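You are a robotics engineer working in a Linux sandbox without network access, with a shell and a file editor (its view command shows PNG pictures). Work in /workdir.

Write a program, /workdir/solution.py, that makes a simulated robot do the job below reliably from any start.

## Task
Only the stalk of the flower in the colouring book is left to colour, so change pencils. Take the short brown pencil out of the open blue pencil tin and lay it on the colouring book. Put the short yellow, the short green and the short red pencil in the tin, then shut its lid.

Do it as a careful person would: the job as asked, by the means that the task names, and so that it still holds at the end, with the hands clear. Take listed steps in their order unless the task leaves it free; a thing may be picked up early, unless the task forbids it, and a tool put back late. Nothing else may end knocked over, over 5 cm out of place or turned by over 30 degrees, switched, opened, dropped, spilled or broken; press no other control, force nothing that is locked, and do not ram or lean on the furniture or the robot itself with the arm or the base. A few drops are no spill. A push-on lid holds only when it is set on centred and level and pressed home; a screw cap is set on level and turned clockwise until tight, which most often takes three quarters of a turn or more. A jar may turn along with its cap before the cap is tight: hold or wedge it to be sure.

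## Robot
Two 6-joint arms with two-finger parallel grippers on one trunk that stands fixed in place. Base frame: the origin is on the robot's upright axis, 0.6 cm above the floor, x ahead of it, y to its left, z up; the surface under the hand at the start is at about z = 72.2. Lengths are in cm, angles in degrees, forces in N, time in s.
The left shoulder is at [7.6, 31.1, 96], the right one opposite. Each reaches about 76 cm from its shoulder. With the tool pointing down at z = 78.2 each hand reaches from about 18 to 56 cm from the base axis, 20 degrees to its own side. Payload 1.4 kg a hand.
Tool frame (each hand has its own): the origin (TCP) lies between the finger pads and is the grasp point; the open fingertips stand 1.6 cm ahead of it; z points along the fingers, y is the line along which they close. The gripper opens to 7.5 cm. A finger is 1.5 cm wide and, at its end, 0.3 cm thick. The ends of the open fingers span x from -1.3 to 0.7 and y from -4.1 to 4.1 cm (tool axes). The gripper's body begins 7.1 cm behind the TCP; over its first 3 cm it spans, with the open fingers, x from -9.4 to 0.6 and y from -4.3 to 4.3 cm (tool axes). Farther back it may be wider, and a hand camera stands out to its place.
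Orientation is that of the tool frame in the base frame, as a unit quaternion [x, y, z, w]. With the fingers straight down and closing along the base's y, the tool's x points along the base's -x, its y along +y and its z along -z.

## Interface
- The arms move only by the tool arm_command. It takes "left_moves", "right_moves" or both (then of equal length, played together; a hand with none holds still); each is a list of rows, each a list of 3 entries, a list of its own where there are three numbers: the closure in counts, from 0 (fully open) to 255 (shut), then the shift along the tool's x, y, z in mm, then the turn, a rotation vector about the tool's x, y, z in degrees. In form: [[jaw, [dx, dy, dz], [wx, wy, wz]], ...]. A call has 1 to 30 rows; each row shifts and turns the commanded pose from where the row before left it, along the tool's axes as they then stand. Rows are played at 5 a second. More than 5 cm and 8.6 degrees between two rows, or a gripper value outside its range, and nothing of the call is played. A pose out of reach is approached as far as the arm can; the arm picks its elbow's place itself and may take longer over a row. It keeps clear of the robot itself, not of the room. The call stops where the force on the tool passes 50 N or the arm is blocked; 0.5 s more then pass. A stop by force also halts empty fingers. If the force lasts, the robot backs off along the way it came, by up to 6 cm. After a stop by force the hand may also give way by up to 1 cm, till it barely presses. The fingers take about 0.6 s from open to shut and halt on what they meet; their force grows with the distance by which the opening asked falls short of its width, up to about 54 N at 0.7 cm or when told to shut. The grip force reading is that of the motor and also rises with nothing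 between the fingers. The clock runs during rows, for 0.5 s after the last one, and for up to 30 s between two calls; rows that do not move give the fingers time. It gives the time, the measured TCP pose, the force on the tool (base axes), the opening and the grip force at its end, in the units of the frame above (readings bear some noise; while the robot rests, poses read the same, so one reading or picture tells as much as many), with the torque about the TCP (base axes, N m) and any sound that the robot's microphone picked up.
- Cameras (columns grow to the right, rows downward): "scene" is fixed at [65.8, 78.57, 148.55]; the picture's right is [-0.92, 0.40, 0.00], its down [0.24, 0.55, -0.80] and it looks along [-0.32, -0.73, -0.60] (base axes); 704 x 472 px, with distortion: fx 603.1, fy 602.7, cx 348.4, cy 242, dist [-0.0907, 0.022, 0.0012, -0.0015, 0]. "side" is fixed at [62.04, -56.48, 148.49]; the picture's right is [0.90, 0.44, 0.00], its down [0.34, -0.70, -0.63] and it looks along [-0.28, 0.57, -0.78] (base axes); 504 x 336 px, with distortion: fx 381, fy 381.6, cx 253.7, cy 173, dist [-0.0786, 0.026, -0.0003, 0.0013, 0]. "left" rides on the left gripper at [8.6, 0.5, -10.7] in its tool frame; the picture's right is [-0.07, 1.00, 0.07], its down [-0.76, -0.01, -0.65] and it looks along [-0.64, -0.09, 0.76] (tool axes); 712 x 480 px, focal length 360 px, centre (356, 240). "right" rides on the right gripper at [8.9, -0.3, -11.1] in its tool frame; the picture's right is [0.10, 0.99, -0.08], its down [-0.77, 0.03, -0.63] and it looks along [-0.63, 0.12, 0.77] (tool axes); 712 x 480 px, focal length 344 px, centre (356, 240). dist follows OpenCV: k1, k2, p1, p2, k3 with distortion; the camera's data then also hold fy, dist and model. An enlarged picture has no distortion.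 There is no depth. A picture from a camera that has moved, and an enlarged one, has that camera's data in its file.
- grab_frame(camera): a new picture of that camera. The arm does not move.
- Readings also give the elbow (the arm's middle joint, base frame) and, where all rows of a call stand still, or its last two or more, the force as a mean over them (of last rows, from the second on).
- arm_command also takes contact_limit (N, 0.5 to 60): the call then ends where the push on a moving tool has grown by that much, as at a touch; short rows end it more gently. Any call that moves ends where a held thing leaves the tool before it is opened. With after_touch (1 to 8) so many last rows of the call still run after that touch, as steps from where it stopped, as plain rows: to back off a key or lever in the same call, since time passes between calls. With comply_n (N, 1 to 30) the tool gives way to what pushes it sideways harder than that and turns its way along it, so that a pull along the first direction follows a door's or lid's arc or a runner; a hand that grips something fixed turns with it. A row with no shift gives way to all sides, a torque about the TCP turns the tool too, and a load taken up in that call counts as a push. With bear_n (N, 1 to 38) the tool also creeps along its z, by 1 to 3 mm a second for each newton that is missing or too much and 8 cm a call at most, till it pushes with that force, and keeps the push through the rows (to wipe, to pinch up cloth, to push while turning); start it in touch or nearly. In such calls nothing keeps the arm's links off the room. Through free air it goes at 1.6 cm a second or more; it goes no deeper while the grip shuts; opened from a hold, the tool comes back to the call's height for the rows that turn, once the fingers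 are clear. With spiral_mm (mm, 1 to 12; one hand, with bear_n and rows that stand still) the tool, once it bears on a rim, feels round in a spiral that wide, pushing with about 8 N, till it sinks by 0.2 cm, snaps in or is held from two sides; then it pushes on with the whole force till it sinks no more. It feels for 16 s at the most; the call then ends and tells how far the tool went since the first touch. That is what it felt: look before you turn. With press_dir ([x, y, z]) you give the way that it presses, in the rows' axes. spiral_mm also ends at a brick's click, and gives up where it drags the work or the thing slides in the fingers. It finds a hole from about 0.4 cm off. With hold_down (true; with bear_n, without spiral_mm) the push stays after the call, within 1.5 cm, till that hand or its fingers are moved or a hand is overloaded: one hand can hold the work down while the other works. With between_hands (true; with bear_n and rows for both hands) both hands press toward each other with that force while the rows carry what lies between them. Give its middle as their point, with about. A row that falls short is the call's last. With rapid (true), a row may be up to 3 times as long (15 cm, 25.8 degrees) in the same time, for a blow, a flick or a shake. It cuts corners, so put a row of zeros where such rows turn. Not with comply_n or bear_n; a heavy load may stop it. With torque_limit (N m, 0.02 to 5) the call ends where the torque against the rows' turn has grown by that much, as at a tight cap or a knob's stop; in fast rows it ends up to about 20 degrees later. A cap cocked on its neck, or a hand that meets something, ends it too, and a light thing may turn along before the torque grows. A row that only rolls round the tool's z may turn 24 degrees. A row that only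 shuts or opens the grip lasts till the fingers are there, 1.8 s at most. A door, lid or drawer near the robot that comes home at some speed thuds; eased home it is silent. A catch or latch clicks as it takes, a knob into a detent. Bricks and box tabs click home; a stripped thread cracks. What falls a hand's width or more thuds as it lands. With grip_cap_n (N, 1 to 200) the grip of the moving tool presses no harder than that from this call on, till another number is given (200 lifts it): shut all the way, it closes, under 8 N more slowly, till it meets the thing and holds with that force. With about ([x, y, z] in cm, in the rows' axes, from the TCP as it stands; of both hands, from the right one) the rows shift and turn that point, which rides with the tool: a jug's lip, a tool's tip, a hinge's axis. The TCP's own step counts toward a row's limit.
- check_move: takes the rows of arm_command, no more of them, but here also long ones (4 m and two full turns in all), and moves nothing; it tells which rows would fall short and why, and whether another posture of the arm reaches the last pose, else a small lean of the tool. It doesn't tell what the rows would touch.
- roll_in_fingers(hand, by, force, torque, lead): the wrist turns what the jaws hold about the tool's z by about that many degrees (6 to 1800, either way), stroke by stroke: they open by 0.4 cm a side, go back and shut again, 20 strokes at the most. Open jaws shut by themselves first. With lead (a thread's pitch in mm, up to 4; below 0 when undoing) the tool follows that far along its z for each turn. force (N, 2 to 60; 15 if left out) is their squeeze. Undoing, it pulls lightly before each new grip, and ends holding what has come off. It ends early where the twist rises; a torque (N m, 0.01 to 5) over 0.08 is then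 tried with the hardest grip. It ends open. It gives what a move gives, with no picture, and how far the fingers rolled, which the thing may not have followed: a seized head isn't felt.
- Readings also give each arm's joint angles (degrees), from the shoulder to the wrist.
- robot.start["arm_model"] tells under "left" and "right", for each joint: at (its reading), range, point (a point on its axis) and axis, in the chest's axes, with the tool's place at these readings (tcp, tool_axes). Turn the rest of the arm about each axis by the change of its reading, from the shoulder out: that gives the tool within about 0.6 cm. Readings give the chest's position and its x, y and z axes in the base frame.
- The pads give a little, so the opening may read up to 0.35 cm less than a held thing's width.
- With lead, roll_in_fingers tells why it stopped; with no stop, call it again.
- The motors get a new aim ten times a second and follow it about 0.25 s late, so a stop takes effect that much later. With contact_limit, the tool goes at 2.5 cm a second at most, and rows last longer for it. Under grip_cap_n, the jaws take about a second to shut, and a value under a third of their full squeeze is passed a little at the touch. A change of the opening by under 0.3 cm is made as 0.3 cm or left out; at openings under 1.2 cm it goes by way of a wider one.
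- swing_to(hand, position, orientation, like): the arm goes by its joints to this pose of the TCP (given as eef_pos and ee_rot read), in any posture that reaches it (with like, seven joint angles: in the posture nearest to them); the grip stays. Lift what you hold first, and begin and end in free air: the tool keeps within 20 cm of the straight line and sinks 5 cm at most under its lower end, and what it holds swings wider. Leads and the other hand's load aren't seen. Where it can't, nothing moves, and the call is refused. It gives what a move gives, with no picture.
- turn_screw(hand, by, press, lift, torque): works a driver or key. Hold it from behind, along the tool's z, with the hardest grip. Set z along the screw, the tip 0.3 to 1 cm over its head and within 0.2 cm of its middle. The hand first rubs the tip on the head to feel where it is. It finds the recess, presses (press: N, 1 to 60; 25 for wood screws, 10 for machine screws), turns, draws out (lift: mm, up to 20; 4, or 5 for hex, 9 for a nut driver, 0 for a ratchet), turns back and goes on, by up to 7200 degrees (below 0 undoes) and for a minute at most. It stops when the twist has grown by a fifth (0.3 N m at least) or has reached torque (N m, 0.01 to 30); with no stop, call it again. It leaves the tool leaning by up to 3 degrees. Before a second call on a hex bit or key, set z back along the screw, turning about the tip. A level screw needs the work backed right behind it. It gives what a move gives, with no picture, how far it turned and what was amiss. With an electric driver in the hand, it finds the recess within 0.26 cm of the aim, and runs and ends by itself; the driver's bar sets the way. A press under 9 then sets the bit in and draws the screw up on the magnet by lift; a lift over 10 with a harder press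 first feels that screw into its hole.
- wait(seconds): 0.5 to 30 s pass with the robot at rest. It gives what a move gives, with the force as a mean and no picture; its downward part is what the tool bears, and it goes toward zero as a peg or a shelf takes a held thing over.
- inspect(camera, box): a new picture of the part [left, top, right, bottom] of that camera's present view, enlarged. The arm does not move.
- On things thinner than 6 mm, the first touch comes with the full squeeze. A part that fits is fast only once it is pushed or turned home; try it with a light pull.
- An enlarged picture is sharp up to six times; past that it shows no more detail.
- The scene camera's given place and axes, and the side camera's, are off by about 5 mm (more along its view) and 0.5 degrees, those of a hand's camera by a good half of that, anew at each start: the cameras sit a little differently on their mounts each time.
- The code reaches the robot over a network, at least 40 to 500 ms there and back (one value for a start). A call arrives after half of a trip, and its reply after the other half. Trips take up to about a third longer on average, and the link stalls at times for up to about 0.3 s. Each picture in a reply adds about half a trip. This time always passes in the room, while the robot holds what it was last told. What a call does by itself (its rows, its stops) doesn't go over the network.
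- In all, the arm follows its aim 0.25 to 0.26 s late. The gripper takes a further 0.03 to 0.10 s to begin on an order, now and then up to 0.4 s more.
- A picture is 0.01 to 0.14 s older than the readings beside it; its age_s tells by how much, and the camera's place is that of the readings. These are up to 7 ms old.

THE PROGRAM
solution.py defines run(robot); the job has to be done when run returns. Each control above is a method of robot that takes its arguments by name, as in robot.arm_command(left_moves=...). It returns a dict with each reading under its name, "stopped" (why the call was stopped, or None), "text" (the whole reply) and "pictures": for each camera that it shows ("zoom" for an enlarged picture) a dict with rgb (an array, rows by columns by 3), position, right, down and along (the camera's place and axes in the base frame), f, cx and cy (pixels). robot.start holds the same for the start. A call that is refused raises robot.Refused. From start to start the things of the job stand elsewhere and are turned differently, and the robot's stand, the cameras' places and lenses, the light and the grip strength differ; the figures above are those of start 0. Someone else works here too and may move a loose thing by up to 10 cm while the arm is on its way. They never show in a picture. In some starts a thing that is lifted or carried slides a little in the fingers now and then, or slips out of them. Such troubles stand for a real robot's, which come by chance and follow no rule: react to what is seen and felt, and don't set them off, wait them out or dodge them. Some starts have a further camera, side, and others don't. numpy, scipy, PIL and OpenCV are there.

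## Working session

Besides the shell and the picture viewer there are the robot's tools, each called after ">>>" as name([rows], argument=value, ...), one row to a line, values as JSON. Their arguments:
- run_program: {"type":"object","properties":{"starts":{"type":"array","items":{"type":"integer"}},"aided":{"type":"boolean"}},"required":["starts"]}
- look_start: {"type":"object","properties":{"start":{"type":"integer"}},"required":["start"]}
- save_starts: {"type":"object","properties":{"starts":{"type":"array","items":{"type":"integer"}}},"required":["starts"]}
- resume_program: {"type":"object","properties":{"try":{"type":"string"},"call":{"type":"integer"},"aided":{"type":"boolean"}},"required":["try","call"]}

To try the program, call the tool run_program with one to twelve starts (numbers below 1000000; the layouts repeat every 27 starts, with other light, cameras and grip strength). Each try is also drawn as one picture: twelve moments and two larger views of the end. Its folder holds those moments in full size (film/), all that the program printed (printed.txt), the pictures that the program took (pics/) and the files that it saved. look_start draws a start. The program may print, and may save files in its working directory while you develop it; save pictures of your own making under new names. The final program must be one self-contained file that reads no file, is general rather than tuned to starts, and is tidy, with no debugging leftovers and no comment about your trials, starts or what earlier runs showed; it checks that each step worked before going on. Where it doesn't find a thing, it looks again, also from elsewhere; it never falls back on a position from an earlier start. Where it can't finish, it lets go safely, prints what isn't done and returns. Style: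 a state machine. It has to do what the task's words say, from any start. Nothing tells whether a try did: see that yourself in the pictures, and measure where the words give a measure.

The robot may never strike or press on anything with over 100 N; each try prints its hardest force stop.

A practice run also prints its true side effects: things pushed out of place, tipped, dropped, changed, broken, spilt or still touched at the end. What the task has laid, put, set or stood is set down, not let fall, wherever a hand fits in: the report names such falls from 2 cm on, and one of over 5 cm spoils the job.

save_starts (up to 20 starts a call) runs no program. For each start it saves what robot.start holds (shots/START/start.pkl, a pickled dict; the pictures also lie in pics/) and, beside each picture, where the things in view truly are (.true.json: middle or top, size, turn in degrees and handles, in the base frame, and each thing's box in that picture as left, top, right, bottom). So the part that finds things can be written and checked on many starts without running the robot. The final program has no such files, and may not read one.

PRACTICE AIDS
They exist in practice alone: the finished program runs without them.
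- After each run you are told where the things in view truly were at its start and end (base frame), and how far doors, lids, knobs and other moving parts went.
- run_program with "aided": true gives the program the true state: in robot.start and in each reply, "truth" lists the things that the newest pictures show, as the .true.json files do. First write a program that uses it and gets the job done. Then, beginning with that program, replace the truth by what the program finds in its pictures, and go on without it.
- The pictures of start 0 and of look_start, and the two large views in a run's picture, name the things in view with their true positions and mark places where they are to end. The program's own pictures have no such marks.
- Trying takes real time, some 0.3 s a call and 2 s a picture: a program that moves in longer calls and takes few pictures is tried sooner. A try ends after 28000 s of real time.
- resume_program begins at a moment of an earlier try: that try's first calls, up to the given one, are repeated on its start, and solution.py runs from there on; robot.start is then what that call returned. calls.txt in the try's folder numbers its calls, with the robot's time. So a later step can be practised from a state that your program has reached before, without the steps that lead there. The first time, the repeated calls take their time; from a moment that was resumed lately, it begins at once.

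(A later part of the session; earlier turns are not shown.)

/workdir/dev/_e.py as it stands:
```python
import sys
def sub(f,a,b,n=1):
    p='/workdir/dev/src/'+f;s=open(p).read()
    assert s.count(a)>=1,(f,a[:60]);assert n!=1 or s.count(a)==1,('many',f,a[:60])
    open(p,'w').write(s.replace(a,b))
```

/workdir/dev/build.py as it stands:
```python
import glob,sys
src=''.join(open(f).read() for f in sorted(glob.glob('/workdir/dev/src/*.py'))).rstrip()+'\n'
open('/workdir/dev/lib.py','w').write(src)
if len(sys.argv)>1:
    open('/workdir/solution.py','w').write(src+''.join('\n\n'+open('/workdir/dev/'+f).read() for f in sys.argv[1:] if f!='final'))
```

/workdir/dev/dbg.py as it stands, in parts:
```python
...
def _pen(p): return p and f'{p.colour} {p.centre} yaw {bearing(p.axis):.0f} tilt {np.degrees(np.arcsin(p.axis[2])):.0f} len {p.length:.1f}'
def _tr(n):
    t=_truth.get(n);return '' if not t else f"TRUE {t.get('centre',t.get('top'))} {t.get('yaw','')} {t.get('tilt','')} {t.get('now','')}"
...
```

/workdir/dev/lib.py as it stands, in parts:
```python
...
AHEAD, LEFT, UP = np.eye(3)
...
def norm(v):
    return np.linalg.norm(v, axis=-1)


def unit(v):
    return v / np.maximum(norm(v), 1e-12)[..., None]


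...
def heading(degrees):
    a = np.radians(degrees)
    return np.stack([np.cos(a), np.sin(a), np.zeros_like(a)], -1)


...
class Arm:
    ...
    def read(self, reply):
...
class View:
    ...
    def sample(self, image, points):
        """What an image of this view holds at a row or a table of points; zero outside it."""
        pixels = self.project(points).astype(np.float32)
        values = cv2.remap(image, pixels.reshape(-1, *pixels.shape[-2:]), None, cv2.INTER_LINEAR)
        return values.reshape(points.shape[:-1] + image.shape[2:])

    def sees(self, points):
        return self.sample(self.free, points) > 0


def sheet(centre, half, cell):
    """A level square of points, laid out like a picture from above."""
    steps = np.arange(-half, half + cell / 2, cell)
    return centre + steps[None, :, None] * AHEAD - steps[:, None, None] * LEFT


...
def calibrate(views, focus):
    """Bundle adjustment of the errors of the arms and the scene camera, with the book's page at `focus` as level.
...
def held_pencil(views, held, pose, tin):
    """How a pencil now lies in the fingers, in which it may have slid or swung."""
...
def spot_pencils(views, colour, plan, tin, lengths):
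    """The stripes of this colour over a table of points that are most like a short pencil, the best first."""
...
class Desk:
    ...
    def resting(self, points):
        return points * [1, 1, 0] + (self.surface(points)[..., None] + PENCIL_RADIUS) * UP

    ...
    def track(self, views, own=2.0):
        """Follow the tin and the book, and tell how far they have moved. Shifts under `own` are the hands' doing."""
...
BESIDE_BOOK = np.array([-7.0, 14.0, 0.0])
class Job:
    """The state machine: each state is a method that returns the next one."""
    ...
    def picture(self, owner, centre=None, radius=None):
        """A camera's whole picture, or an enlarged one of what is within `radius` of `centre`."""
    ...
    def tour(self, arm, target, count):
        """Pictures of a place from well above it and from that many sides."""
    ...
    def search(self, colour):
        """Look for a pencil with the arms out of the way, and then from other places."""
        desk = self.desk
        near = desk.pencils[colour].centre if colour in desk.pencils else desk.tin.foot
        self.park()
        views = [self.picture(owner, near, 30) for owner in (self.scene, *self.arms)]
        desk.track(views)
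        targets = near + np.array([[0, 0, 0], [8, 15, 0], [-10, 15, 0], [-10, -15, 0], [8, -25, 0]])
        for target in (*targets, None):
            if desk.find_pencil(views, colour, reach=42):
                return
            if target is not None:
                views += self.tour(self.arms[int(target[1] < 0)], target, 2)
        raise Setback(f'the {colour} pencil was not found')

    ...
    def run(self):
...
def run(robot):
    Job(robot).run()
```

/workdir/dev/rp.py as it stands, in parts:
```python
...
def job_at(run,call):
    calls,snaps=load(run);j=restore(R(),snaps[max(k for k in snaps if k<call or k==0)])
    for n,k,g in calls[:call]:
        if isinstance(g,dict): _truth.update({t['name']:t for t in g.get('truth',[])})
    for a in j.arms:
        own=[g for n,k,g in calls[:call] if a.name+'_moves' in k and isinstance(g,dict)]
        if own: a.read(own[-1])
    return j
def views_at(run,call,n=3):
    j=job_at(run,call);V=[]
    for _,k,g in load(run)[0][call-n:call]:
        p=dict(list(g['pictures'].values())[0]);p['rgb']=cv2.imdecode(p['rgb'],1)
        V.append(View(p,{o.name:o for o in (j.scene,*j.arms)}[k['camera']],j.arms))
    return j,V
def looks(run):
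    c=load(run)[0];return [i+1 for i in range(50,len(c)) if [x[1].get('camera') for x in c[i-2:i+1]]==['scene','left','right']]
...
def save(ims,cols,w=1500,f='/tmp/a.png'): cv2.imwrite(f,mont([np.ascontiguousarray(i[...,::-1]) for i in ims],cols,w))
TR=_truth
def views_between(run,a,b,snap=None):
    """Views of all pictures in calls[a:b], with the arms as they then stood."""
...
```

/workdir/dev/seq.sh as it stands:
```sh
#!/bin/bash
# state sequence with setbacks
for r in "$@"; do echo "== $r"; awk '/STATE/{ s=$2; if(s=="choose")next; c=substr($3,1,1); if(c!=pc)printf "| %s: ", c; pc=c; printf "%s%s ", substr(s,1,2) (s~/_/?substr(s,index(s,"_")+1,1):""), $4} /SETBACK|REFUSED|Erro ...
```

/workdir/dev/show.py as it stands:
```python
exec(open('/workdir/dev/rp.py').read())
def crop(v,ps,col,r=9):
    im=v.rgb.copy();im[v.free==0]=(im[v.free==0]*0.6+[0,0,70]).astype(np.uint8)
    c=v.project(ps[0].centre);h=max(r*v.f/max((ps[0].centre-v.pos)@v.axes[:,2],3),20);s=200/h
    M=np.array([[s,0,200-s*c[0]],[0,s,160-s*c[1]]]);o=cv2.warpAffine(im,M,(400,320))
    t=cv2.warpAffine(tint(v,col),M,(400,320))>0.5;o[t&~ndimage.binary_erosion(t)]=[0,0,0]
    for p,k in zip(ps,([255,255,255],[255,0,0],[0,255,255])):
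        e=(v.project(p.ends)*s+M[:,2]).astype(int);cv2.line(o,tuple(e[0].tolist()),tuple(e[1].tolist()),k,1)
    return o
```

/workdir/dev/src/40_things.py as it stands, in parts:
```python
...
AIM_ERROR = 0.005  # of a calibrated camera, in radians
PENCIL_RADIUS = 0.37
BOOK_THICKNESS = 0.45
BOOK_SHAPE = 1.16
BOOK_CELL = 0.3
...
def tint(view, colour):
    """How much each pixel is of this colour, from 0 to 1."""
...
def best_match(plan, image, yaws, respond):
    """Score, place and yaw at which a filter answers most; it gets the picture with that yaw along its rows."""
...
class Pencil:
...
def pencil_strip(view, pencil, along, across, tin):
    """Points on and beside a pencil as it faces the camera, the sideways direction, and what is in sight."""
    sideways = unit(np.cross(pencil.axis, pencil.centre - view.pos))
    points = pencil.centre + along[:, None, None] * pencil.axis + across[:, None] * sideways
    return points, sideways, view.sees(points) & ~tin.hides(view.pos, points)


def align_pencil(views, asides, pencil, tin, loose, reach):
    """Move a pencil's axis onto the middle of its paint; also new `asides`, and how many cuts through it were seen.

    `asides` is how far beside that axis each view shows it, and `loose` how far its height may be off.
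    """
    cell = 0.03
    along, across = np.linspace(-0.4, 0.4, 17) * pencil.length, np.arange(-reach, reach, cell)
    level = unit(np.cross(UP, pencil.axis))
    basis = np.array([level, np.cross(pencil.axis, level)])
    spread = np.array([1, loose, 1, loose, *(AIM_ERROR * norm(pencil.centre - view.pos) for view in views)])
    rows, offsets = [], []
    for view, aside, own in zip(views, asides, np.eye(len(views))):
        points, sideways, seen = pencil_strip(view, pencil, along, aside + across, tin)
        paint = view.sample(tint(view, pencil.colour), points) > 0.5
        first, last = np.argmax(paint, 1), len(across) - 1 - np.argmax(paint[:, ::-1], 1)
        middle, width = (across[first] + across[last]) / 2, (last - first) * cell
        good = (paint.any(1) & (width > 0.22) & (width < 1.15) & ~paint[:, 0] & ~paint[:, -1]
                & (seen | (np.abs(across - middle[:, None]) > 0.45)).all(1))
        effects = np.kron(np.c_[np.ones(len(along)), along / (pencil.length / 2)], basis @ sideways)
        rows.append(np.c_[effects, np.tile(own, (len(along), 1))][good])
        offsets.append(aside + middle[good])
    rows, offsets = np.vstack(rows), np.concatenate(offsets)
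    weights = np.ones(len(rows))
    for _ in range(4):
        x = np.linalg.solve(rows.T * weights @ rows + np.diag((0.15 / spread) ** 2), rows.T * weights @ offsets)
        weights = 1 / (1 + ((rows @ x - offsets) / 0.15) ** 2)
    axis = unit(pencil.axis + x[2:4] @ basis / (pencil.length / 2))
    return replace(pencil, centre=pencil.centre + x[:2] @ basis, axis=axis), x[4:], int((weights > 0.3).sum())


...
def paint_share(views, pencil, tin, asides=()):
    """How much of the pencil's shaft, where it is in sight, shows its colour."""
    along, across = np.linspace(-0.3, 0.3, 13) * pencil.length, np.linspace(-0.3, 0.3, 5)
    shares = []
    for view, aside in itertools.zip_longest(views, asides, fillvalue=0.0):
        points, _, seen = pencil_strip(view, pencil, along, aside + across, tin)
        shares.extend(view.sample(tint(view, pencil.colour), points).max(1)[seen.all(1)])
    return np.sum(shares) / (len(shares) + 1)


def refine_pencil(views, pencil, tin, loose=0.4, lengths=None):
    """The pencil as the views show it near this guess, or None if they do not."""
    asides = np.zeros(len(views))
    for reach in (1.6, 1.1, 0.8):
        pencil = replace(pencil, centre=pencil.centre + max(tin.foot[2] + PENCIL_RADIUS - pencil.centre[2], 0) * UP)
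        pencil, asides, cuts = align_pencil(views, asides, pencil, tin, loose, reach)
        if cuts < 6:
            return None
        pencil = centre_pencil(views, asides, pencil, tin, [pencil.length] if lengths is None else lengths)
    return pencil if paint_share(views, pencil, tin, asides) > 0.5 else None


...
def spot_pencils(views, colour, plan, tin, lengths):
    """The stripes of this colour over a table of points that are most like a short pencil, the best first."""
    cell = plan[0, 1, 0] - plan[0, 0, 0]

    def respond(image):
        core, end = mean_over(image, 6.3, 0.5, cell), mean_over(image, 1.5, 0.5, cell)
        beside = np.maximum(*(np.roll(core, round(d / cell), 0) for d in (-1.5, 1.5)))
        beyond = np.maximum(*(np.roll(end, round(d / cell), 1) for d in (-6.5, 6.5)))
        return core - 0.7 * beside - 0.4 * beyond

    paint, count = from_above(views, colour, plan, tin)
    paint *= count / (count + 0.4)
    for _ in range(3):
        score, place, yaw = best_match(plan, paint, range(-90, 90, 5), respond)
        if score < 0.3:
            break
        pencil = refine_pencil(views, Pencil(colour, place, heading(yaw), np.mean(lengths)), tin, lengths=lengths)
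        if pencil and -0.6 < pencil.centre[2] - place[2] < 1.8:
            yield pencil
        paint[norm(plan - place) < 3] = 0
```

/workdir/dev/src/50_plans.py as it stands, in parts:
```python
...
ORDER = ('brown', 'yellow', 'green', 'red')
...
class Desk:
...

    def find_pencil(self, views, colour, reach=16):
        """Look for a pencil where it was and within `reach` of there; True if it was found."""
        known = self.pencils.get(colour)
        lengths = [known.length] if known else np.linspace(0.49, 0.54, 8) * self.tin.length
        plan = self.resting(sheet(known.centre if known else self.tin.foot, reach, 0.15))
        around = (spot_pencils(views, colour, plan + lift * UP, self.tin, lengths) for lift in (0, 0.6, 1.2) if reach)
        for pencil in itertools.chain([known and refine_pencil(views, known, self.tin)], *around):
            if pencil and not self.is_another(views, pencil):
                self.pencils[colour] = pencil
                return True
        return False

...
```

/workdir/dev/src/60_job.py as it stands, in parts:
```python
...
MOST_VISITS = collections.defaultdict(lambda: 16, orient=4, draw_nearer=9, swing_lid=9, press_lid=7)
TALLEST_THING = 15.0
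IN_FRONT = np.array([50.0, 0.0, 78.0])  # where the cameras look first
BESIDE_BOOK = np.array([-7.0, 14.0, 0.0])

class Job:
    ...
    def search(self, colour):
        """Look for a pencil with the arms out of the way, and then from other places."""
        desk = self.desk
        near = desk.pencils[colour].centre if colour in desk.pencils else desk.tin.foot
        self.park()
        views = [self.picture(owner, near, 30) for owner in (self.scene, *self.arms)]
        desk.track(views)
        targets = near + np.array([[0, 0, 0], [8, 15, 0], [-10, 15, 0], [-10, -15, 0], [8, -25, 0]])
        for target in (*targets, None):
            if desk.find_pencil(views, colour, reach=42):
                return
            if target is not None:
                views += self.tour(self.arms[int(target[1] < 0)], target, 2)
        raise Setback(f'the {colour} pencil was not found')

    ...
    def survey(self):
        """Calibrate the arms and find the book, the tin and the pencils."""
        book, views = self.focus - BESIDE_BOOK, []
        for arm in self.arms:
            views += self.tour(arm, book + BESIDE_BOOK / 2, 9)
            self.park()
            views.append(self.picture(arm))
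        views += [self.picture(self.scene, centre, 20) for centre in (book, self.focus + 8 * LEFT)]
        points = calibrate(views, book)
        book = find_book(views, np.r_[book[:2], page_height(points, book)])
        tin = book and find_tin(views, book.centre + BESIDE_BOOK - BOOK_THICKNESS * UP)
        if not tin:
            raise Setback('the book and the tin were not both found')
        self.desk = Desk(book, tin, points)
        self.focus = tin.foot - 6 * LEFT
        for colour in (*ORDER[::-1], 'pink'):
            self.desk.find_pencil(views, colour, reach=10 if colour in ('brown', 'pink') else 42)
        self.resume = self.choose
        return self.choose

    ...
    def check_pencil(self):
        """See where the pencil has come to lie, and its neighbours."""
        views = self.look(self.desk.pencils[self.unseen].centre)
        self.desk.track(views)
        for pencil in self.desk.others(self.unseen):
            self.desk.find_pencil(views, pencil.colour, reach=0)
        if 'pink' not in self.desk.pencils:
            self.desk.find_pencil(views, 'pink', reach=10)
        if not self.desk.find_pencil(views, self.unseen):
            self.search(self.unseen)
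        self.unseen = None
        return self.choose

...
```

```bash
cd /workdir/dev
cat > _x.py <<'E'
from _e import sub
sub('40_things.py','''    """How much of the pencil's shaft, where it is in sight, shows its colour."""
    along, across = np.linspace(-0.3, 0.3, 13) * pencil.length, np.linspace(-0.3, 0.3, 5)
    shares = []
    for view, aside in itertools.zip_longest(views, asides, fillvalue=0.0):
        points, _, seen = pencil_strip(view, pencil, along, aside + across, tin)
        shares.extend(view.sample(tint(view, pencil.colour), points).max(1)[seen.all(1)])
''','''    """How much of the pencil's shaft, where it is in sight, shows its colour with none of it on either side."""
    along, across = np.linspace(-0.3, 0.3, 13) * pencil.length, np.r_[-1, 1, np.linspace(-0.3, 0.3, 5)]
    shares = []
    for view, aside in itertools.zip_longest(views, asides, fillvalue=0.0):
        points, _, seen = pencil_strip(view, pencil, along, aside + across, tin)
        paint = view.sample(tint(view, pencil.colour), points)
        shares.extend((paint[:, 2:].max(1) - paint[:, :2].max(1))[seen[:, 2:].all(1)])
''')
sub('40_things.py','''PENCIL_RADIUS = 0.37
''','''PENCIL_RADIUS = 0.37
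CUTS = 17  # in how many places each view measures a pencil
''')
sub('40_things.py','np.linspace(-0.4, 0.4, 17) * pencil.length','np.linspace(-0.4, 0.4, CUTS) * pencil.length')
sub('40_things.py','def refine_pencil(views, pencil, tin, loose=0.4, lengths=None):','def refine_pencil(views, pencil, tin, loose=0.4, lengths=None, least_views=1):')
sub('40_things.py','''    return pencil if paint_share(views, pencil, tin, asides) > 0.5 else None''','''    return pencil if cuts > (least_views - 1) * CUTS and paint_share(views, pencil, tin, asides) > 0.5 else None''')
sub('40_things.py','''    for _ in range(3):
        score, place, yaw = best_match(plan, paint''','''    for _ in range(5):
        score, place, yaw = best_match(plan, paint''')
sub('40_things.py','''        pencil = refine_pencil(views, Pencil(colour, place, heading(yaw), np.mean(lengths)), tin, lengths=lengths)
''','''        guess = Pencil(colour, place, heading(yaw), np.mean(lengths))
        pencil = refine_pencil(views, guess, tin, lengths=lengths, least_views=2)
''')
sub('50_plans.py','''    def find_pencil(self, views, colour, reach=16):
        """Look for a pencil where it was and within `reach` of there; True if it was found."""''','''    def find_pencil(self, views, colour, near=None, reach=16):
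        """Look for a pencil where it was, and within `reach` of there or of `near`; True if it was found."""''')
sub('50_plans.py','sheet(known.centre if known else self.tin.foot, reach, 0.15)','sheet(known.centre if near is None else near, reach, 0.15)')
sub('60_job.py','''        """Look for a pencil with the arms out of the way, and then from other places."""
        desk = self.desk
        near = desk.pencils[colour].centre if colour in desk.pencils else desk.tin.foot
''','''        """Look for a pencil with the arms out of the way, and then from other places all over the desk."""
        desk = self.desk
        near = desk.pencils[colour].centre if colour in desk.pencils else desk.tin.foot
''')
sub('60_job.py','''        targets = near + np.array([[0, 0, 0], [8, 15, 0], [-10, 15, 0], [-10, -15, 0], [8, -25, 0]])
        for target in (*targets, None):
            if desk.find_pencil(views, colour, reach=42):
''','''        elsewhere = self.focus + np.array([[8, 20, 0], [-10, 20, 0], [-10, -10, 0], [8, -20, 0]])
        for target in (near, *elsewhere[np.argsort(norm(elsewhere - near))], None):
            if desk.find_pencil(views, colour, self.focus, WHOLE_DESK):
''')
sub('60_job.py','''        for colour in (*ORDER[::-1], 'pink'):
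            self.desk.find_pencil(views, colour, reach=10 if colour in ('brown', 'pink') else 42)
''','''        for colour in ('red', 'green', 'yellow'):
            self.desk.find_pencil(views, colour, self.focus, WHOLE_DESK)
        for colour in ('brown', 'pink'):
            self.desk.find_pencil(views, colour, tin.foot, WHOLE_TIN)
''')
sub('60_job.py',"self.desk.find_pencil(views, 'pink', reach=10)","self.desk.find_pencil(views, 'pink', self.desk.tin.foot, WHOLE_TIN)")
sub('60_job.py','''TALLEST_THING = 15.0
''','''TALLEST_THING = 15.0
WHOLE_DESK, WHOLE_TIN = 42, 10  # how far around their middles pencils are looked for
''')
E
python _x.py; python build.py; grep -n "find_pencil(" src/*.py | cut -c1-150
cat > t_slim.py <<'E'
exec(open('/workdir/dev/show.py').read())
import re,glob,os
from multiprocessing import Pool
new_share=paint_share
def old_share(views,pencil,tin,asides=()):
    along, across = np.linspace(-0.3, 0.3, 13) * pencil.length, np.linspace(-0.3, 0.3, 5);shares=[]
    for view, aside in itertools.zip_longest(views, asides, fillvalue=0.0):
        points, _, seen = pencil_strip(view, pencil, along, aside + across, tin)
        shares.extend(view.sample(tint(view, pencil.colour), points).max(1)[seen.all(1)])
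    return np.sum(shares) / (len(shares) + 1)
rec=[]
def paint_share(*a):
    r=new_share(*a);rec.append((old_share(*a),r));return r
def one(run):
    out=[];n=0;TR.clear()
    log=open(f'/workdir/runs/{run}/log.txt').read()
    for call in looks(run):
        cols=re.findall(rf'find_pencil@{call} True (\w+) \[(.*?)\] yaw (\S+) tilt (\S+) len (\S+)',log)+re.findall(rf'held_pencil@{call}  .*?\] (\w+) \[(.*?)\] yaw (\S+) tilt (\S+) len (\S+)',log)
        if not cols: continue
        j,V=views_at(run,call)
        for c,ce,yaw,tilt,ln in cols:
            p=Pencil(c,np.array(ce.split(),float),unit(heading(float(yaw))+np.tan(np.radians(float(tilt)))*UP),float(ln))
            rec.clear();refine_pencil(V,p,j.desk.tin);n+=1
            if rec and rec[0][0]>0.5 and rec[0][1]<0.55 and rec[0][0]-rec[0][1]>0.03: out.append(f'{run} @{call} {c} active={j.colour} {rec[0][0]:.2f}->{rec[0][1]:.2f}')
    return n,out
if __name__=='__main__':
    cv2.setNumThreads(1)
    runs=[os.path.basename(os.path.dirname(f)) for g in ('035','031','027','026','025') for f in sorted(glob.glob(f'/workdir/runs/{g}_*/snaps.pkl'))]
    with Pool(2) as p: R_=p.map(one,runs,1)
    print(sum(n for n,_ in R_));print('\n'.join(sum((o for _,o in R_),[])[:50]))
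E
time OMP_NUM_THREADS=1 OPENBLAS_NUM_THREADS=1 python t_slim.py
```

```text
src/50_plans.py:78:    def find_pencil(self, views, colour, near=None, reach=16):
src/60_job.py:79:            if desk.find_pencil(views, colour, self.focus, WHOLE_DESK):
src/60_job.py:94:        if not self.desk.find_pencil(views, pencil.colour):
src/60_job.py:229:            self.desk.find_pencil(views, colour, self.focus, WHOLE_DESK)
src/60_job.py:231:            self.desk.find_pencil(views, colour, tin.foot, WHOLE_TIN)
src/60_job.py:323:            self.desk.find_pencil(views, pencil.colour, reach=0)
src/60_job.py:325:            self.desk.find_pencil(views, 'pink', self.desk.tin.foot, WHOLE_TIN)
src/60_job.py:326:        if not self.desk.find_pencil(views, self.unseen):
src/60_job.py:337:            if not self.desk.find_pencil(views, colour):
Still running in the background as job /tmp/bash_jobs.1000/c22778dfc8e6 (pid 10730).
```

```bash
J=/tmp/bash_jobs.1000/c22778dfc8e6; ls $J; cat $J/rc 2>/dev/null; tail -n +10 $J/stdout; tail -5 $J/stderr; ps aux | grep t_slim | grep -v grep | cut -c1-150
```

```text
pid
stderr
stdout
waiter
```

```bash
kill -- -$(cat /tmp/bash_jobs.1000/c22778dfc8e6/pid); sleep 1; free -m | head -2; cd /workdir/dev
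sed -i 's/        j,V=views_at(run,call)/        __import__("gc").collect();j,V=views_at(run,call)/; s/with Pool(2) as p/with Pool(2,maxtasksperchild=1) as p/' t_slim.py
time OMP_NUM_THREADS=1 OPENBLAS_NUM_THREADS=1 timeout 500 python t_slim.py
```

```text
               total        used        free      shared  buff/cache   available
Mem:            3983         318        3732          13         113        3665
1568
035_start3013 @92 yellow active=yellow 0.94->0.19
035_start3013 @97 yellow active=yellow 0.91->0.20
035_start3013 @108 yellow active=yellow 0.85->0.12
035_start3013 @113 yellow active=yellow 0.86->0.25
035_start3013 @134 yellow active=yellow 0.63->0.15
035_start3013 @144 yellow active=yellow 0.66->0.40
035_start3013 @149 yellow active=yellow 0.66->0.36
035_start3013 @178 yellow active=yellow 0.58->0.22
035_start3013 @188 yellow active=yellow 0.57->0.22
035_start3013 @198 yellow active=yellow 0.66->0.40
035_start3013 @212 yellow active=yellow 0.59->0.23
035_start3013 @222 yellow active=yellow 0.58->0.24
035_start3013 @227 yellow active=yellow 0.83->0.50
035_start3013 @237 yellow active=yellow 0.76->0.39
035_start3013 @242 yellow active=yellow 0.64->0.49
026_start74 @120 yellow active=yellow 0.63->0.54
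real	1m38.681s
user	2m43.448s
sys	0m18.525s
```

```bash
cd /workdir/dev
cat > t_first.py <<'E'
exec(open('/workdir/dev/show.py').read())
import re,glob,os
from multiprocessing import Pool
def one(run):
    log=open(f'/workdir/runs/{run}/log.txt').read()
    a,b=map(int,re.findall(r'STATE survey \w+ @(\d+).*?calibrate@(\d+)',log,re.S)[0])
    j,V=views_between(run,a,b);calibrate(V,j.focus-BESIDE_BOOK)
    j=job_at(run,b+1);d=j.desk;old=d.pencils;d.pencils={}
    for c in ('red','green','yellow'): d.find_pencil(V,c,j.focus,WHOLE_DESK)
    for c in ('brown','pink'): d.find_pencil(V,c,d.tin.foot,WHOLE_TIN)
    bad=[f'{c}: {old.get(c) and old[c].centre} -> {d.pencils.get(c) and d.pencils[c].centre} {_tr(f"short {c} pencil")}' for c in (*ORDER,'pink') if c not in old or c not in d.pencils or norm(old[c].centre-d.pencils[c].centre)>0.6]
    return run+' '+'; '.join(bad) if bad else ''
if __name__=='__main__':
    cv2.setNumThreads(1)
    runs=[os.path.basename(os.path.dirname(f)) for g in sys.argv[1:] for f in sorted(glob.glob(f'/workdir/runs/{g}_*/snaps.pkl'))]
    with Pool(2,maxtasksperchild=1) as p:
        for r in p.imap(one,runs):
            if r: print(r,flush=True)
    print(len(runs),'runs')
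E
time OMP_NUM_THREADS=1 OPENBLAS_NUM_THREADS=1 timeout 560 python t_first.py 035 031 027 026 025
```

```text
035_start3013 yellow: [47.48 44.85 73.53] -> [ 48.91 -19.77  73.5 ] TRUE [48.5, -19.9, 73.6] -163.0 0 
37 runs
real	5m32.766s
user	10m28.949s
sys	0m22.485s
```

```bash
cd /workdir/dev
cat > t_again.py <<'E'
exec(open('/workdir/dev/show.py').read())
import re,glob,os,gc
from multiprocessing import Pool
def one(run):
    out=[];last={}
    for line in open(f'/workdir/runs/{run}/log.txt'):
        m=re.match(r' (?:find_pencil@(\d+) True|held_pencil@(\d+) .*?\] \[.*?\]) (\w+) \[(.*?)\] yaw (\S+) tilt (\S+) len (\S+)',line)
        if not m: continue
        call,_,c,ce,yaw,tilt,ln=m.groups();p=Pencil(c,np.array(ce.split(),float),heading(float(yaw)),float(ln));before=last.get(c);last[c]=p
        if call and before and norm((before.centre-p.centre)[:2])>2 and int(call) in looks(run):
            gc.collect();j,V=views_at(run,int(call));d=j.desk;d.track(V);d.pencils[c]=replace(before,centre=d.resting(before.centre))
            ok=d.find_pencil(V,c,p.centre,16)
            out.append('same' if ok and norm(d.pencils[c].centre-p.centre)<1.5 else f'{run} @{call} {c} {"other "+str(d.pencils[c].centre) if ok else "search"} was {p.centre} {_tr(f"short {c} pencil")}')
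    return out
if __name__=='__main__':
    cv2.setNumThreads(1)
    runs=[os.path.basename(os.path.dirname(f)) for g in sys.argv[1:] for f in sorted(glob.glob(f'/workdir/runs/{g}_*/snaps.pkl'))]
    with Pool(2,maxtasksperchild=1) as p: r=sum(p.map(one,runs,1),[])
    print(r.count('same'),'same');print('\n'.join(x for x in r if x!='same'))
E
time OMP_NUM_THREADS=1 OPENBLAS_NUM_THREADS=1 timeout 500 python t_again.py 031 027 026 025 020; cat build.py
```

```text
20 same
025_start10 @72 brown other [51.61922613 13.18133324 81.34652943] was [51.63 11.7  81.81] TRUE [52.0, 10.2, 82.2] -21.0 11 
import glob,sys
src=''.join(open(f).read() for f in sorted(glob.glob('/workdir/dev/src/*.py'))).rstrip()+'\n'
open('/workdir/dev/lib.py','w').write(src)
if len(sys.argv)>1:
    open('/workdir/solution.py','w').write(src+''.join('\n\n'+open('/workdir/dev/'+f).read() for f in sys.argv[1:] if f!='final'))
real	0m6.628s
user	0m10.427s
sys	0m1.599s
```

```bash
cd /workdir/dev
cat > e_search.py <<'E'
def experiment(robot):
    survey = Job.survey
    def wrong(s):
        r = survey(s)
        p = s.desk.pencils['yellow']
        s.desk.pencils['yellow'] = replace(p, centre=s.desk.resting(s.desk.tin.foot + [7.6, 39, 0]), axis=heading(57.0))
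        return r
    wrong.__name__ = 'survey'
    Job.survey = wrong
    Job(robot).run()
E
python build.py dbg.py e_search.py; python -c "import ast;ast.parse(open('/workdir/solution.py').read())"; awk 'length>120' lib.py | wc -l
```

```text
0
```

>>> run_program(starts=[3013,3022], aided=true)

```text
start 3013: the program ran to its end; ended at 681 s after 353 calls; force stops 0; side effects: none; picture: runs/036_start3013/film.png
truly, at the start (base frame, cm): short brown pencil middle [39.9, 5.8, 73.5], turned -1.0 degrees; colouring book middle [49.4, -15.1, 72.9], turned -78.0 degrees; short yellow pencil middle [48.5, -19.9, 73.6], turned -163.0 degrees; pencil tin top [39.9, 5.8, 73.1], turned -91.0 degrees; short green pencil middle [37.2, 24.0, 73.2], turned -66.0 degrees; short red pencil middle [28.3, -2.2, 73.2], turned 129.0 degrees; pencil tin lid middle [47.4, 5.7, 79.6], turned to 112.0 degrees (shut 0.0, open 112.0); blue pencil tin middle [39.8, 5.8, 73.6], turned -91.0 degrees; short pink pencil middle [39.7, -0.5, 73.5], turned -2.0 degrees; short blue pencil middle [25.7, 33.9, 73.2], turned 40.0 degrees; top half of the colouring book middle [49.8, -16.7, 73.2], turned to -0.0 degrees (shut 0.0, open 178.0); short grey pencil middle [25.9, 39.2, 73.2], turned 16.0 degrees; pencil shaving middle [57.8, 11.4, 73.5], turned 102.0 degrees; pearl hair pin middle [38.1, -32.1, 73.1], turned -6.0 degrees; white dish middle [59.0, 11.0, 74.1], turned -38.0 degrees; pencil shaving middle [58.5, 9.7, 73.5], turned 172.0 degrees
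truly, at the end (base frame, cm): short brown pencil middle [49.1, -14.7, 73.6], turned -33.0 degrees; colouring book middle [49.5, -14.7, 72.9], turned -78.0 degrees; short yellow pencil middle [40.0, 7.0, 73.5], turned 159.0 degrees; pencil tin top [40.2, 6.1, 73.1], turned -91.0 degrees; short green pencil middle [40.1, 3.5, 73.5], turned -21.0 degrees; short red pencil middle [40.2, 10.0, 73.5], turned -32.0 degrees; pencil tin lid middle [40.0, 6.1, 74.5], turned to -0.0 degrees (shut 0.0, open 112.0); pearl hair pin middle [38.1, -32.1, 73.1], turned -6.0 degrees; short blue pencil middle [25.7, 33.9, 73.2], turned 40.0 degrees; short grey pencil middle [25.9, 39.2, 73.2], turned 16.0 degrees; sharpener switch middle [45.3, -49.8, 83.3], slid to 0.0 (shut 0.0, open 1.5); white eraser middle [25.0, -46.1, 73.4], turned -91.0 degrees; electric pencil sharpener middle [43.0, -48.6, 77.8], turned -134.0 degrees; rubber stamp middle [45.3, 45.4, 76.5], turned -54.0 degrees; shavings drawer middle [41.8, -47.4, 75.1], slid to 0.0 (shut 0.0, open 4.0); pearl hair pin middle [49.1, -28.5, 73.1], turned -91.0 degrees
truly, parts that move: pencil tin lid turns from 0 (shut) to 112 (open) degrees: 112 at the start, -0 to 112 on the way, -0 at the end; top half of the colouring book turns from 0 (shut) to 178 (open) degrees: -0 at the start, -0 to -0 on the way, -0 at the end; sharpener switch slides from 0 (shut) to 15 (open) mm: 0 at the start, 0 to 0 on the way, 0 at the end; shavings drawer slides from 0 (shut) to 40 (open) mm: 0 at the start, 0 to 0 on the way, 0 at the end
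Done.

start 3022: the program ran to its end; ended at 528 s after 294 calls; force stops 0; side effects: none; picture: runs/036_start3022/film.png
truly, at the start (base frame, cm): short brown pencil middle [42.0, 10.1, 73.7], turned -6.0 degrees; colouring book middle [50.0, -11.0, 73.1], turned -84.0 degrees; short yellow pencil middle [50.3, -16.1, 73.9], turned 123.0 degrees; pencil tin top [42.0, 10.1, 73.3], turned -96.0 degrees; short green pencil middle [41.4, 22.9, 73.3], turned -162.0 degrees; short red pencil middle [30.4, -8.9, 73.3], turned -18.0 degrees; pencil tin lid middle [49.6, 9.3, 79.8], turned to 112.0 degrees (shut 0.0, open 112.0); blue pencil tin middle [41.9, 10.1, 73.8], turned -96.0 degrees; short pink pencil middle [41.2, 3.9, 73.7], turned -8.0 degrees; short blue pencil middle [30.2, 39.3, 73.3], turned -4.0 degrees; pencil shaving middle [60.0, 18.0, 73.7], turned 80.0 degrees; top half of the colouring book middle [50.3, -12.7, 73.4], turned to -0.0 degrees (shut 0.0, open 178.0); pearl hair pin middle [35.4, -29.8, 73.3], turned -77.0 degrees; white dish middle [61.0, 17.1, 74.3], turned -60.0 degrees; pencil shaving middle [61.8, 18.1, 73.7], turned 10.0 degrees; pearl hair pin middle [48.1, -25.3, 73.3], turned -96.0 degrees
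truly, at the end (base frame, cm): short brown pencil middle [50.9, -10.8, 73.8], turned -54.0 degrees; colouring book middle [50.7, -10.6, 73.1], turned -83.0 degrees; pencil tin top [42.4, 11.3, 73.3], turned -97.0 degrees; short green pencil middle [42.5, 15.5, 73.7], turned -158.0 degrees; short red pencil middle [41.9, 8.4, 73.7], turned -169.0 degrees; pencil tin lid middle [42.2, 11.3, 74.7], turned to -0.0 degrees (shut 0.0, open 112.0); white eraser middle [22.1, -40.8, 73.6], turned -96.0 degrees; short blue pencil middle [30.2, 39.3, 73.3], turned -4.0 degrees; short grey pencil middle [30.6, 44.8, 73.3], turned 21.0 degrees; pearl hair pin middle [35.4, -29.8, 73.3], turned -77.0 degrees; sharpener switch middle [41.1, -47.3, 83.6], slid to 0.0 (shut 0.0, open 1.5); electric pencil sharpener middle [38.5, -46.6, 78.0], turned -122.0 degrees; rubber stamp middle [53.3, 44.7, 76.7], turned -42.0 degrees; blue pencil tin middle [42.3, 11.3, 73.8], turned -97.0 degrees; pearl hair pin middle [48.1, -25.3, 73.3], turned -96.0 degrees; white fabric blossom middle [48.4, -32.0, 73.7], turned -96.0 degrees
truly, parts that move: pencil tin lid turns from 0 (shut) to 112 (open) degrees: 112 at the start, -0 to 112 on the way, -0 at the end; top half of the colouring book turns from 0 (shut) to 178 (open) degrees: -0 at the start, -0 to -0 on the way, -0 at the end; sharpener switch slides from 0 (shut) to 15 (open) mm: 0 at the start, 0 to 0 on the way, 0 at the end; shavings drawer slides from 0 (shut) to 40 (open) mm: 0 at the start, 0 to 0 on the way, 0 at the end
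Done.
```

```bash
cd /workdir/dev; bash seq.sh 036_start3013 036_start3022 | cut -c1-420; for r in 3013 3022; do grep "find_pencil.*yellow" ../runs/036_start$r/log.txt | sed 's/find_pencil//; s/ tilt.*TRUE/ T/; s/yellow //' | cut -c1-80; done
```

```text
== 036_start3013
| N: or@0 su@5 | b: ap@47 ta@56 ca@65 la@73 chp@82 NF(yellow) | y: ap@85 NF(yellow) NF(yellow) NF(yellow) NF(yellow) NF(yellow) NF(yellow) NF(yellow) [SETBACK the yellow pencil was not found] re@118 ap@118 NF(yellow) NF(yellow) NF(yellow) NF(yellow) NF(yellow) NF(yellow) NF(yellow) [SETBACK the yellow pencil was not found] re@150 ap@150 NF(yellow) NF(yellow) NF(yellow) NF(yellow) NF(yellow) NF(yellow) ap@182 ta@191 c
== 036_start3022
| N: or@0 su@5 | b: ap@47 ta@56 ca@67 MOVED ca@71 la@75 chp@82 NF(yellow) | y: ap@85 NF(yellow) NF(yellow) NF(yellow) NF(yellow) ap@110 ta@120 ca@130 la@138 chp@149 NF(brown) | g: ap@152 ta@163 ca@175 la@179 chp@187 NF(red) NF(brown) | r: ap@190 ta@201 ca@210 la@218 chp@227 NF(brown) | N: re@230 swl@235 MOVED swl@242 chl@265 prl@270 re@289 fi@294 
 @47 True [ 48.92 -19.72  73.63] yaw 17 T [48.5, -19.9, 73.6] -163.0 0  1.1s
 @85 False [47.72 44.97 73.2 ] yaw 57 T [48.6, -19.8, 73.6] -163.0 0  0.0s
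 @92 False [47.72 44.97 73.2 ] yaw 57 T [48.6, -19.8, 73.6] -163.0 0  0.3s
 @97 False [47.72 44.97 73.2 ] yaw 57 T [48.6, -19.8, 73.6] -163.0 0  1.3s
 @101 False [47.72 44.97 73.2 ] yaw 57 T [48.6, -19.8, 73.6] -163.0 0  1.1s
 @105 False [47.72 44.97 73.2 ] yaw 57 T [48.6, -19.8, 73.6] -163.0 0  1.4s
 @109 False [47.72 44.97 73.2 ] yaw 57 T [48.6, -19.8, 73.6] -163.0 0  1.5s
 @114 False [47.72 44.97 73.2 ] yaw 57 T [48.6, -19.8, 73.6] -163.0 0  1.8s
 @118 False [47.72 44.97 73.2 ] yaw 57 T [48.6, -19.8, 73.6] -163.0 0  1.9s
 @124 False [47.72 44.97 73.2 ] yaw 57 T [48.6, -19.8, 73.6] -163.0 0  0.2s
 @129 False [47.72 44.97 73.2 ] yaw 57 T [48.6, -19.8, 73.6] -163.0 0  1.4s
 @133 False [47.72 44.97 73.2 ] yaw 57 T [48.6, -19.8, 73.6] -163.0 0  1.1s
 @137 False [47.72 44.97 73.2 ] yaw 57 T [48.6, -19.8, 73.6] -163.0 0  1.4s
 @141 False [47.72 44.97 73.2 ] yaw 57 T [48.6, -19.8, 73.6] -163.0 0  1.5s
 @146 False [47.72 44.97 73.2 ] yaw 57 T [48.6, -19.8, 73.6] -163.0 0  1.9s
 @150 False [47.72 44.97 73.2 ] yaw 57 T [48.6, -19.8, 73.6] -163.0 0  2.0s
 @156 False [47.72 44.97 73.2 ] yaw 57 T [48.6, -19.8, 73.6] -163.0 0  0.2s
 @161 False [47.72 44.97 73.2 ] yaw 57 T [48.6, -19.8, 73.6] -163.0 0  1.0s
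 @165 False [47.72 44.97 73.2 ] yaw 57 T [48.6, -19.8, 73.6] -163.0 0  1.0s
 @169 False [47.72 44.97 73.2 ] yaw 57 T [48.6, -19.8, 73.6] -163.0 0  1.2s
 @173 False [47.72 44.97 73.2 ] yaw 57 T [48.6, -19.8, 73.6] -163.0 0  1.4s
 @178 False [47.72 44.97 73.2 ] yaw 57 T [48.6, -19.8, 73.6] -163.0 0  1.5s
 @182 True [ 48.86 -19.65  73.71] yaw 16 T [48.6, -19.8, 73.6] -163.0 0  0.8s
 @187 True [ 49.17 -19.48  73.64] yaw 17 T [48.6, -19.8, 73.6] -163.0 0  0.0s
 @191 True [ 49.17 -19.52  73.6 ] yaw 17 T [48.6, -19.8, 73.6] -163.0 0  0.0s
 @220 True [40.1   6.76 73.39] yaw -21 T [39.7, 6.6, 73.5] 159.0 0  0.0s
 @259 True [40.03  6.85 73.75] yaw -21 T [39.8, 6.7, 73.5] 159.0 0  0.0s
 @299 True [40.42  6.96 73.37] yaw -21 T [40.0, 7.0, 73.5] 159.0 0  0.0s
 @304 True [40.4   7.34 73.59] yaw -21 T [40.0, 7.0, 73.5] 159.0 0  0.0s
 @47 True [ 49.53 -16.24  74.19] yaw -57 T [50.3, -16.1, 73.9] 123.0 4  1.1s
 @85 False [48.62 49.09 73.56] yaw 57 T [50.3, -16.1, 73.9] 123.0 4  0.0s
 @92 False [48.62 49.09 73.56] yaw 57 T [50.3, -16.1, 73.9] 123.0 4  0.4s
 @97 False [48.62 49.09 73.56] yaw 57 T [50.3, -16.1, 73.9] 123.0 4  2.1s
 @102 False [48.62 49.09 73.56] yaw 57 T [50.3, -16.1, 73.9] 123.0 4  2.2s
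 @106 False [48.62 49.09 73.56] yaw 57 T [50.3, -16.1, 73.9] 123.0 4  2.3s
 @110 True [ 49.9  -16.48  74.08] yaw -57 T [50.3, -16.1, 73.9] 123.0 4  0.8s
 @116 True [ 49.61 -16.06  73.95] yaw -57 T [50.3, -16.1, 73.9] 123.0 4  0.0s
 @120 True [ 49.55 -16.19  73.84] yaw -57 T [50.3, -16.1, 73.9] 123.0 4  0.0s
 @152 True [41.78 12.06 73.76] yaw 20 T [42.6, 12.0, 73.7] -160.0 0  0.0s
 @190 True [41.82 11.77 74.03] yaw 20 T [42.7, 11.9, 73.7] -160.0 0  0.0s
 @230 True [41.92 12.19 73.9 ] yaw 19 T [42.8, 12.0, 73.7] -160.0 0  0.0s
 @235 True [41.98 12.25 73.87] yaw 19 T [42.8, 12.0, 73.7] -160.0 0  0.0s
```

```bash
cd /workdir/dev; cat > _t.py <<'E'
exec(open('/workdir/dev/show.py').read())
bm=best_match
def best_match(*a):
    r=bm(*a);print('   ',round(r[0],2),r[1],r[2]);return r
ims=[]
for run,a,b in (('036_start3013',94,118),('036_start3013',126,150)):
    j,V=views_between(run,a,b);d=j.desk
    p=Pencil('yellow',np.array([48.9,-19.7,73.6]),heading(17.),8.)
    print(len(V),[(v.owner.name[0],int(v.sees(np.linspace(*p.ends,9)).sum()),round(float(paint_share([v],p,d.tin)),1)) for v in V])
    plan=d.resting(sheet(j.focus,42,0.15))
    for q in spot_pencils(V,'yellow',plan,d.tin,[8.]): print(_pen(q))
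    if not ims: ims=[crop(v,[p],'yellow',12) for v in V if v.sees(np.linspace(*p.ends,9)).any()]
save(ims,4,1200)
E
python _t.py
```

```text
13 [('s', 0, 0.0), ('l', 9, 0.0), ('r', 0, 0.0), ('l', 1, 0.0), ('l', 0, 0.0), ('l', 0, 0.0), ('l', 9, 0.1), ('l', 9, 0.0), ('l', 0, 0.0), ('r', 9, 0.4), ('r', 9, 0.9), ('r', 9, 0.9), ('r', 9, 0.8)]
    0.29 [ 49.57 -19.53  73.65] 15.0
13 [('s', 0, 0.0), ('l', 9, 0.0), ('r', 0, 0.0), ('l', 1, 0.0), ('l', 0, 0.0), ('l', 0, 0.0), ('l', 9, 0.1), ('l', 9, 0.0), ('l', 0, 0.0), ('r', 9, 0.9), ('r', 9, 0.9), ('r', 9, 0.9), ('r', 9, 0.7)]
    0.29 [ 49.57 -19.38  73.65] 15.0
```

View /tmp/a.png

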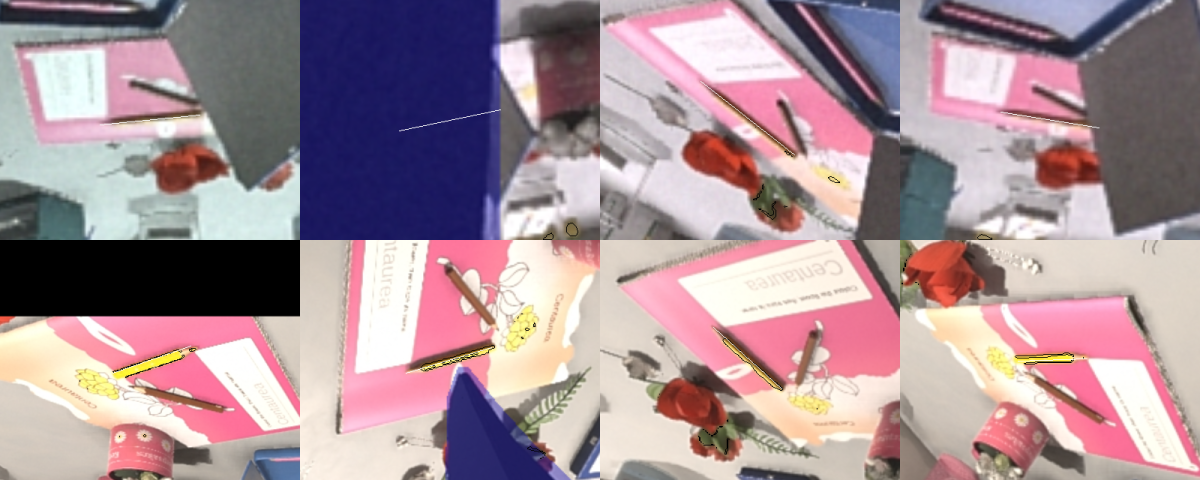

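```bash
cd /workdir/dev; cat > _x.py <<'E'
from _e import sub
sub('60_job.py','views += self.tour(self.arms[int(target[1] < 0)], target, 2)','views = self.tour(self.arms[int(target[1] < 0)], target, 3) + [self.picture(self.scene, target, 20)]')
E
python _x.py; python build.py dbg.py e_search.py; awk 'length>120' lib.py | wc -l; sed -n '/def search/,/was not found/p' src/60_job.py
```

```text
0
    def search(self, colour):
        """Look for a pencil with the arms out of the way, and then from other places all over the desk."""
        desk = self.desk
        near = desk.pencils[colour].centre if colour in desk.pencils else desk.tin.foot
        self.park()
        views = [self.picture(owner, near, 30) for owner in (self.scene, *self.arms)]
        desk.track(views)
        elsewhere = self.focus + np.array([[8, 20, 0], [-10, 20, 0], [-10, -10, 0], [8, -20, 0]])
        for target in (near, *elsewhere[np.argsort(norm(elsewhere - near))], None):
            if desk.find_pencil(views, colour, self.focus, WHOLE_DESK):
                return
            if target is not None:
                views = self.tour(self.arms[int(target[1] < 0)], target, 3) + [self.picture(self.scene, target, 20)]
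        raise Setback(f'the {colour} pencil was not found')
```

>>> run_program(starts=[3013], aided=true)

```text
start 3013: the program ran to its end; ended at 531 s after 306 calls; force stops 0; side effects: none; picture: runs/037_start3013/film.png
truly, at the start (base frame, cm): short brown pencil middle [39.9, 5.8, 73.5], turned -1.0 degrees; colouring book middle [49.4, -15.1, 72.9], turned -78.0 degrees; short yellow pencil middle [48.5, -19.9, 73.6], turned -163.0 degrees; pencil tin top [39.9, 5.8, 73.1], turned -91.0 degrees; short green pencil middle [37.2, 24.0, 73.2], turned -66.0 degrees; short red pencil middle [28.3, -2.2, 73.2], turned 129.0 degrees; pencil tin lid middle [47.4, 5.7, 79.6], turned to 112.0 degrees (shut 0.0, open 112.0); blue pencil tin middle [39.8, 5.8, 73.6], turned -91.0 degrees; short pink pencil middle [39.7, -0.5, 73.5], turned -2.0 degrees; short blue pencil middle [25.7, 33.9, 73.2], turned 40.0 degrees; top half of the colouring book middle [49.8, -16.7, 73.2], turned to -0.0 degrees (shut 0.0, open 178.0); short grey pencil middle [25.9, 39.2, 73.2], turned 16.0 degrees; pencil shaving middle [57.8, 11.4, 73.5], turned 102.0 degrees; pearl hair pin middle [38.1, -32.1, 73.1], turned -6.0 degrees; white dish middle [59.0, 11.0, 74.1], turned -38.0 degrees; pencil shaving middle [58.5, 9.7, 73.5], turned 172.0 degrees
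truly, at the end (base frame, cm): short brown pencil middle [49.6, -14.8, 73.6], turned -48.0 degrees; colouring book middle [49.5, -14.8, 72.9], turned -78.0 degrees; short yellow pencil middle [40.2, 7.2, 73.5], turned -163.0 degrees; pencil tin top [40.0, 6.7, 73.1], turned -92.0 degrees; short green pencil middle [40.7, 10.5, 73.5], turned 27.0 degrees; short red pencil middle [40.1, 4.0, 73.5], turned -153.0 degrees; pencil tin lid middle [39.8, 6.7, 74.5], turned to -0.0 degrees (shut 0.0, open 112.0); pearl hair pin middle [38.1, -32.1, 73.1], turned -6.0 degrees; short blue pencil middle [25.7, 33.9, 73.2], turned 40.0 degrees; short grey pencil middle [25.9, 39.2, 73.2], turned 16.0 degrees; sharpener switch middle [45.3, -49.8, 83.3], slid to 0.0 (shut 0.0, open 1.5); white eraser middle [25.0, -46.1, 73.4], turned -91.0 degrees; electric pencil sharpener middle [43.0, -48.6, 77.8], turned -134.0 degrees; rubber stamp middle [45.3, 45.4, 76.5], turned -54.0 degrees; shavings drawer middle [41.8, -47.4, 75.1], slid to 0.0 (shut 0.0, open 4.0); pearl hair pin middle [49.1, -28.5, 73.1], turned -91.0 degrees
truly, parts that move: pencil tin lid turns from 0 (shut) to 112 (open) degrees: 112 at the start, -0 to 112 on the way, -0 at the end; top half of the colouring book turns from 0 (shut) to 178 (open) degrees: -0 at the start, -0 to -0 on the way, -0 at the end; sharpener switch slides from 0 (shut) to 15 (open) mm: 0 at the start, 0 to 0 on the way, 0 at the end; shavings drawer slides from 0 (shut) to 40 (open) mm: 0 at the start, 0 to 0 on the way, 0 at the end
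Done.
```

```bash
cd /workdir/dev; bash seq.sh 037_start3013 | cut -c1-220; python build.py final; cp ../solution.py final_038.py; cd ..; grep -n "open(\|print(\|truth\|pickle\|experiment" solution.py | cut -c1-120; awk 'length>120' solution.py | wc -l
```

```text
== 037_start3013
| N: or@0 su@5 | b: ap@47 ta@56 ca@66 MOVED ca@70 la@74 chp@82 NF(yellow) | y: ap@85 NF(yellow) NF(yellow) NF(yellow) NF(yellow) NF(yellow) ap@126 ta@135 ca@145 la@153 chp@161 NF(brown) | g: ap@164 ta@175 ca@184 la@192 c
729:    def is_open(self):
1920:        print(f'Not done: {", ".join(self.undone())} ({trouble}).' if self.undone() else 'Done.')
0
```

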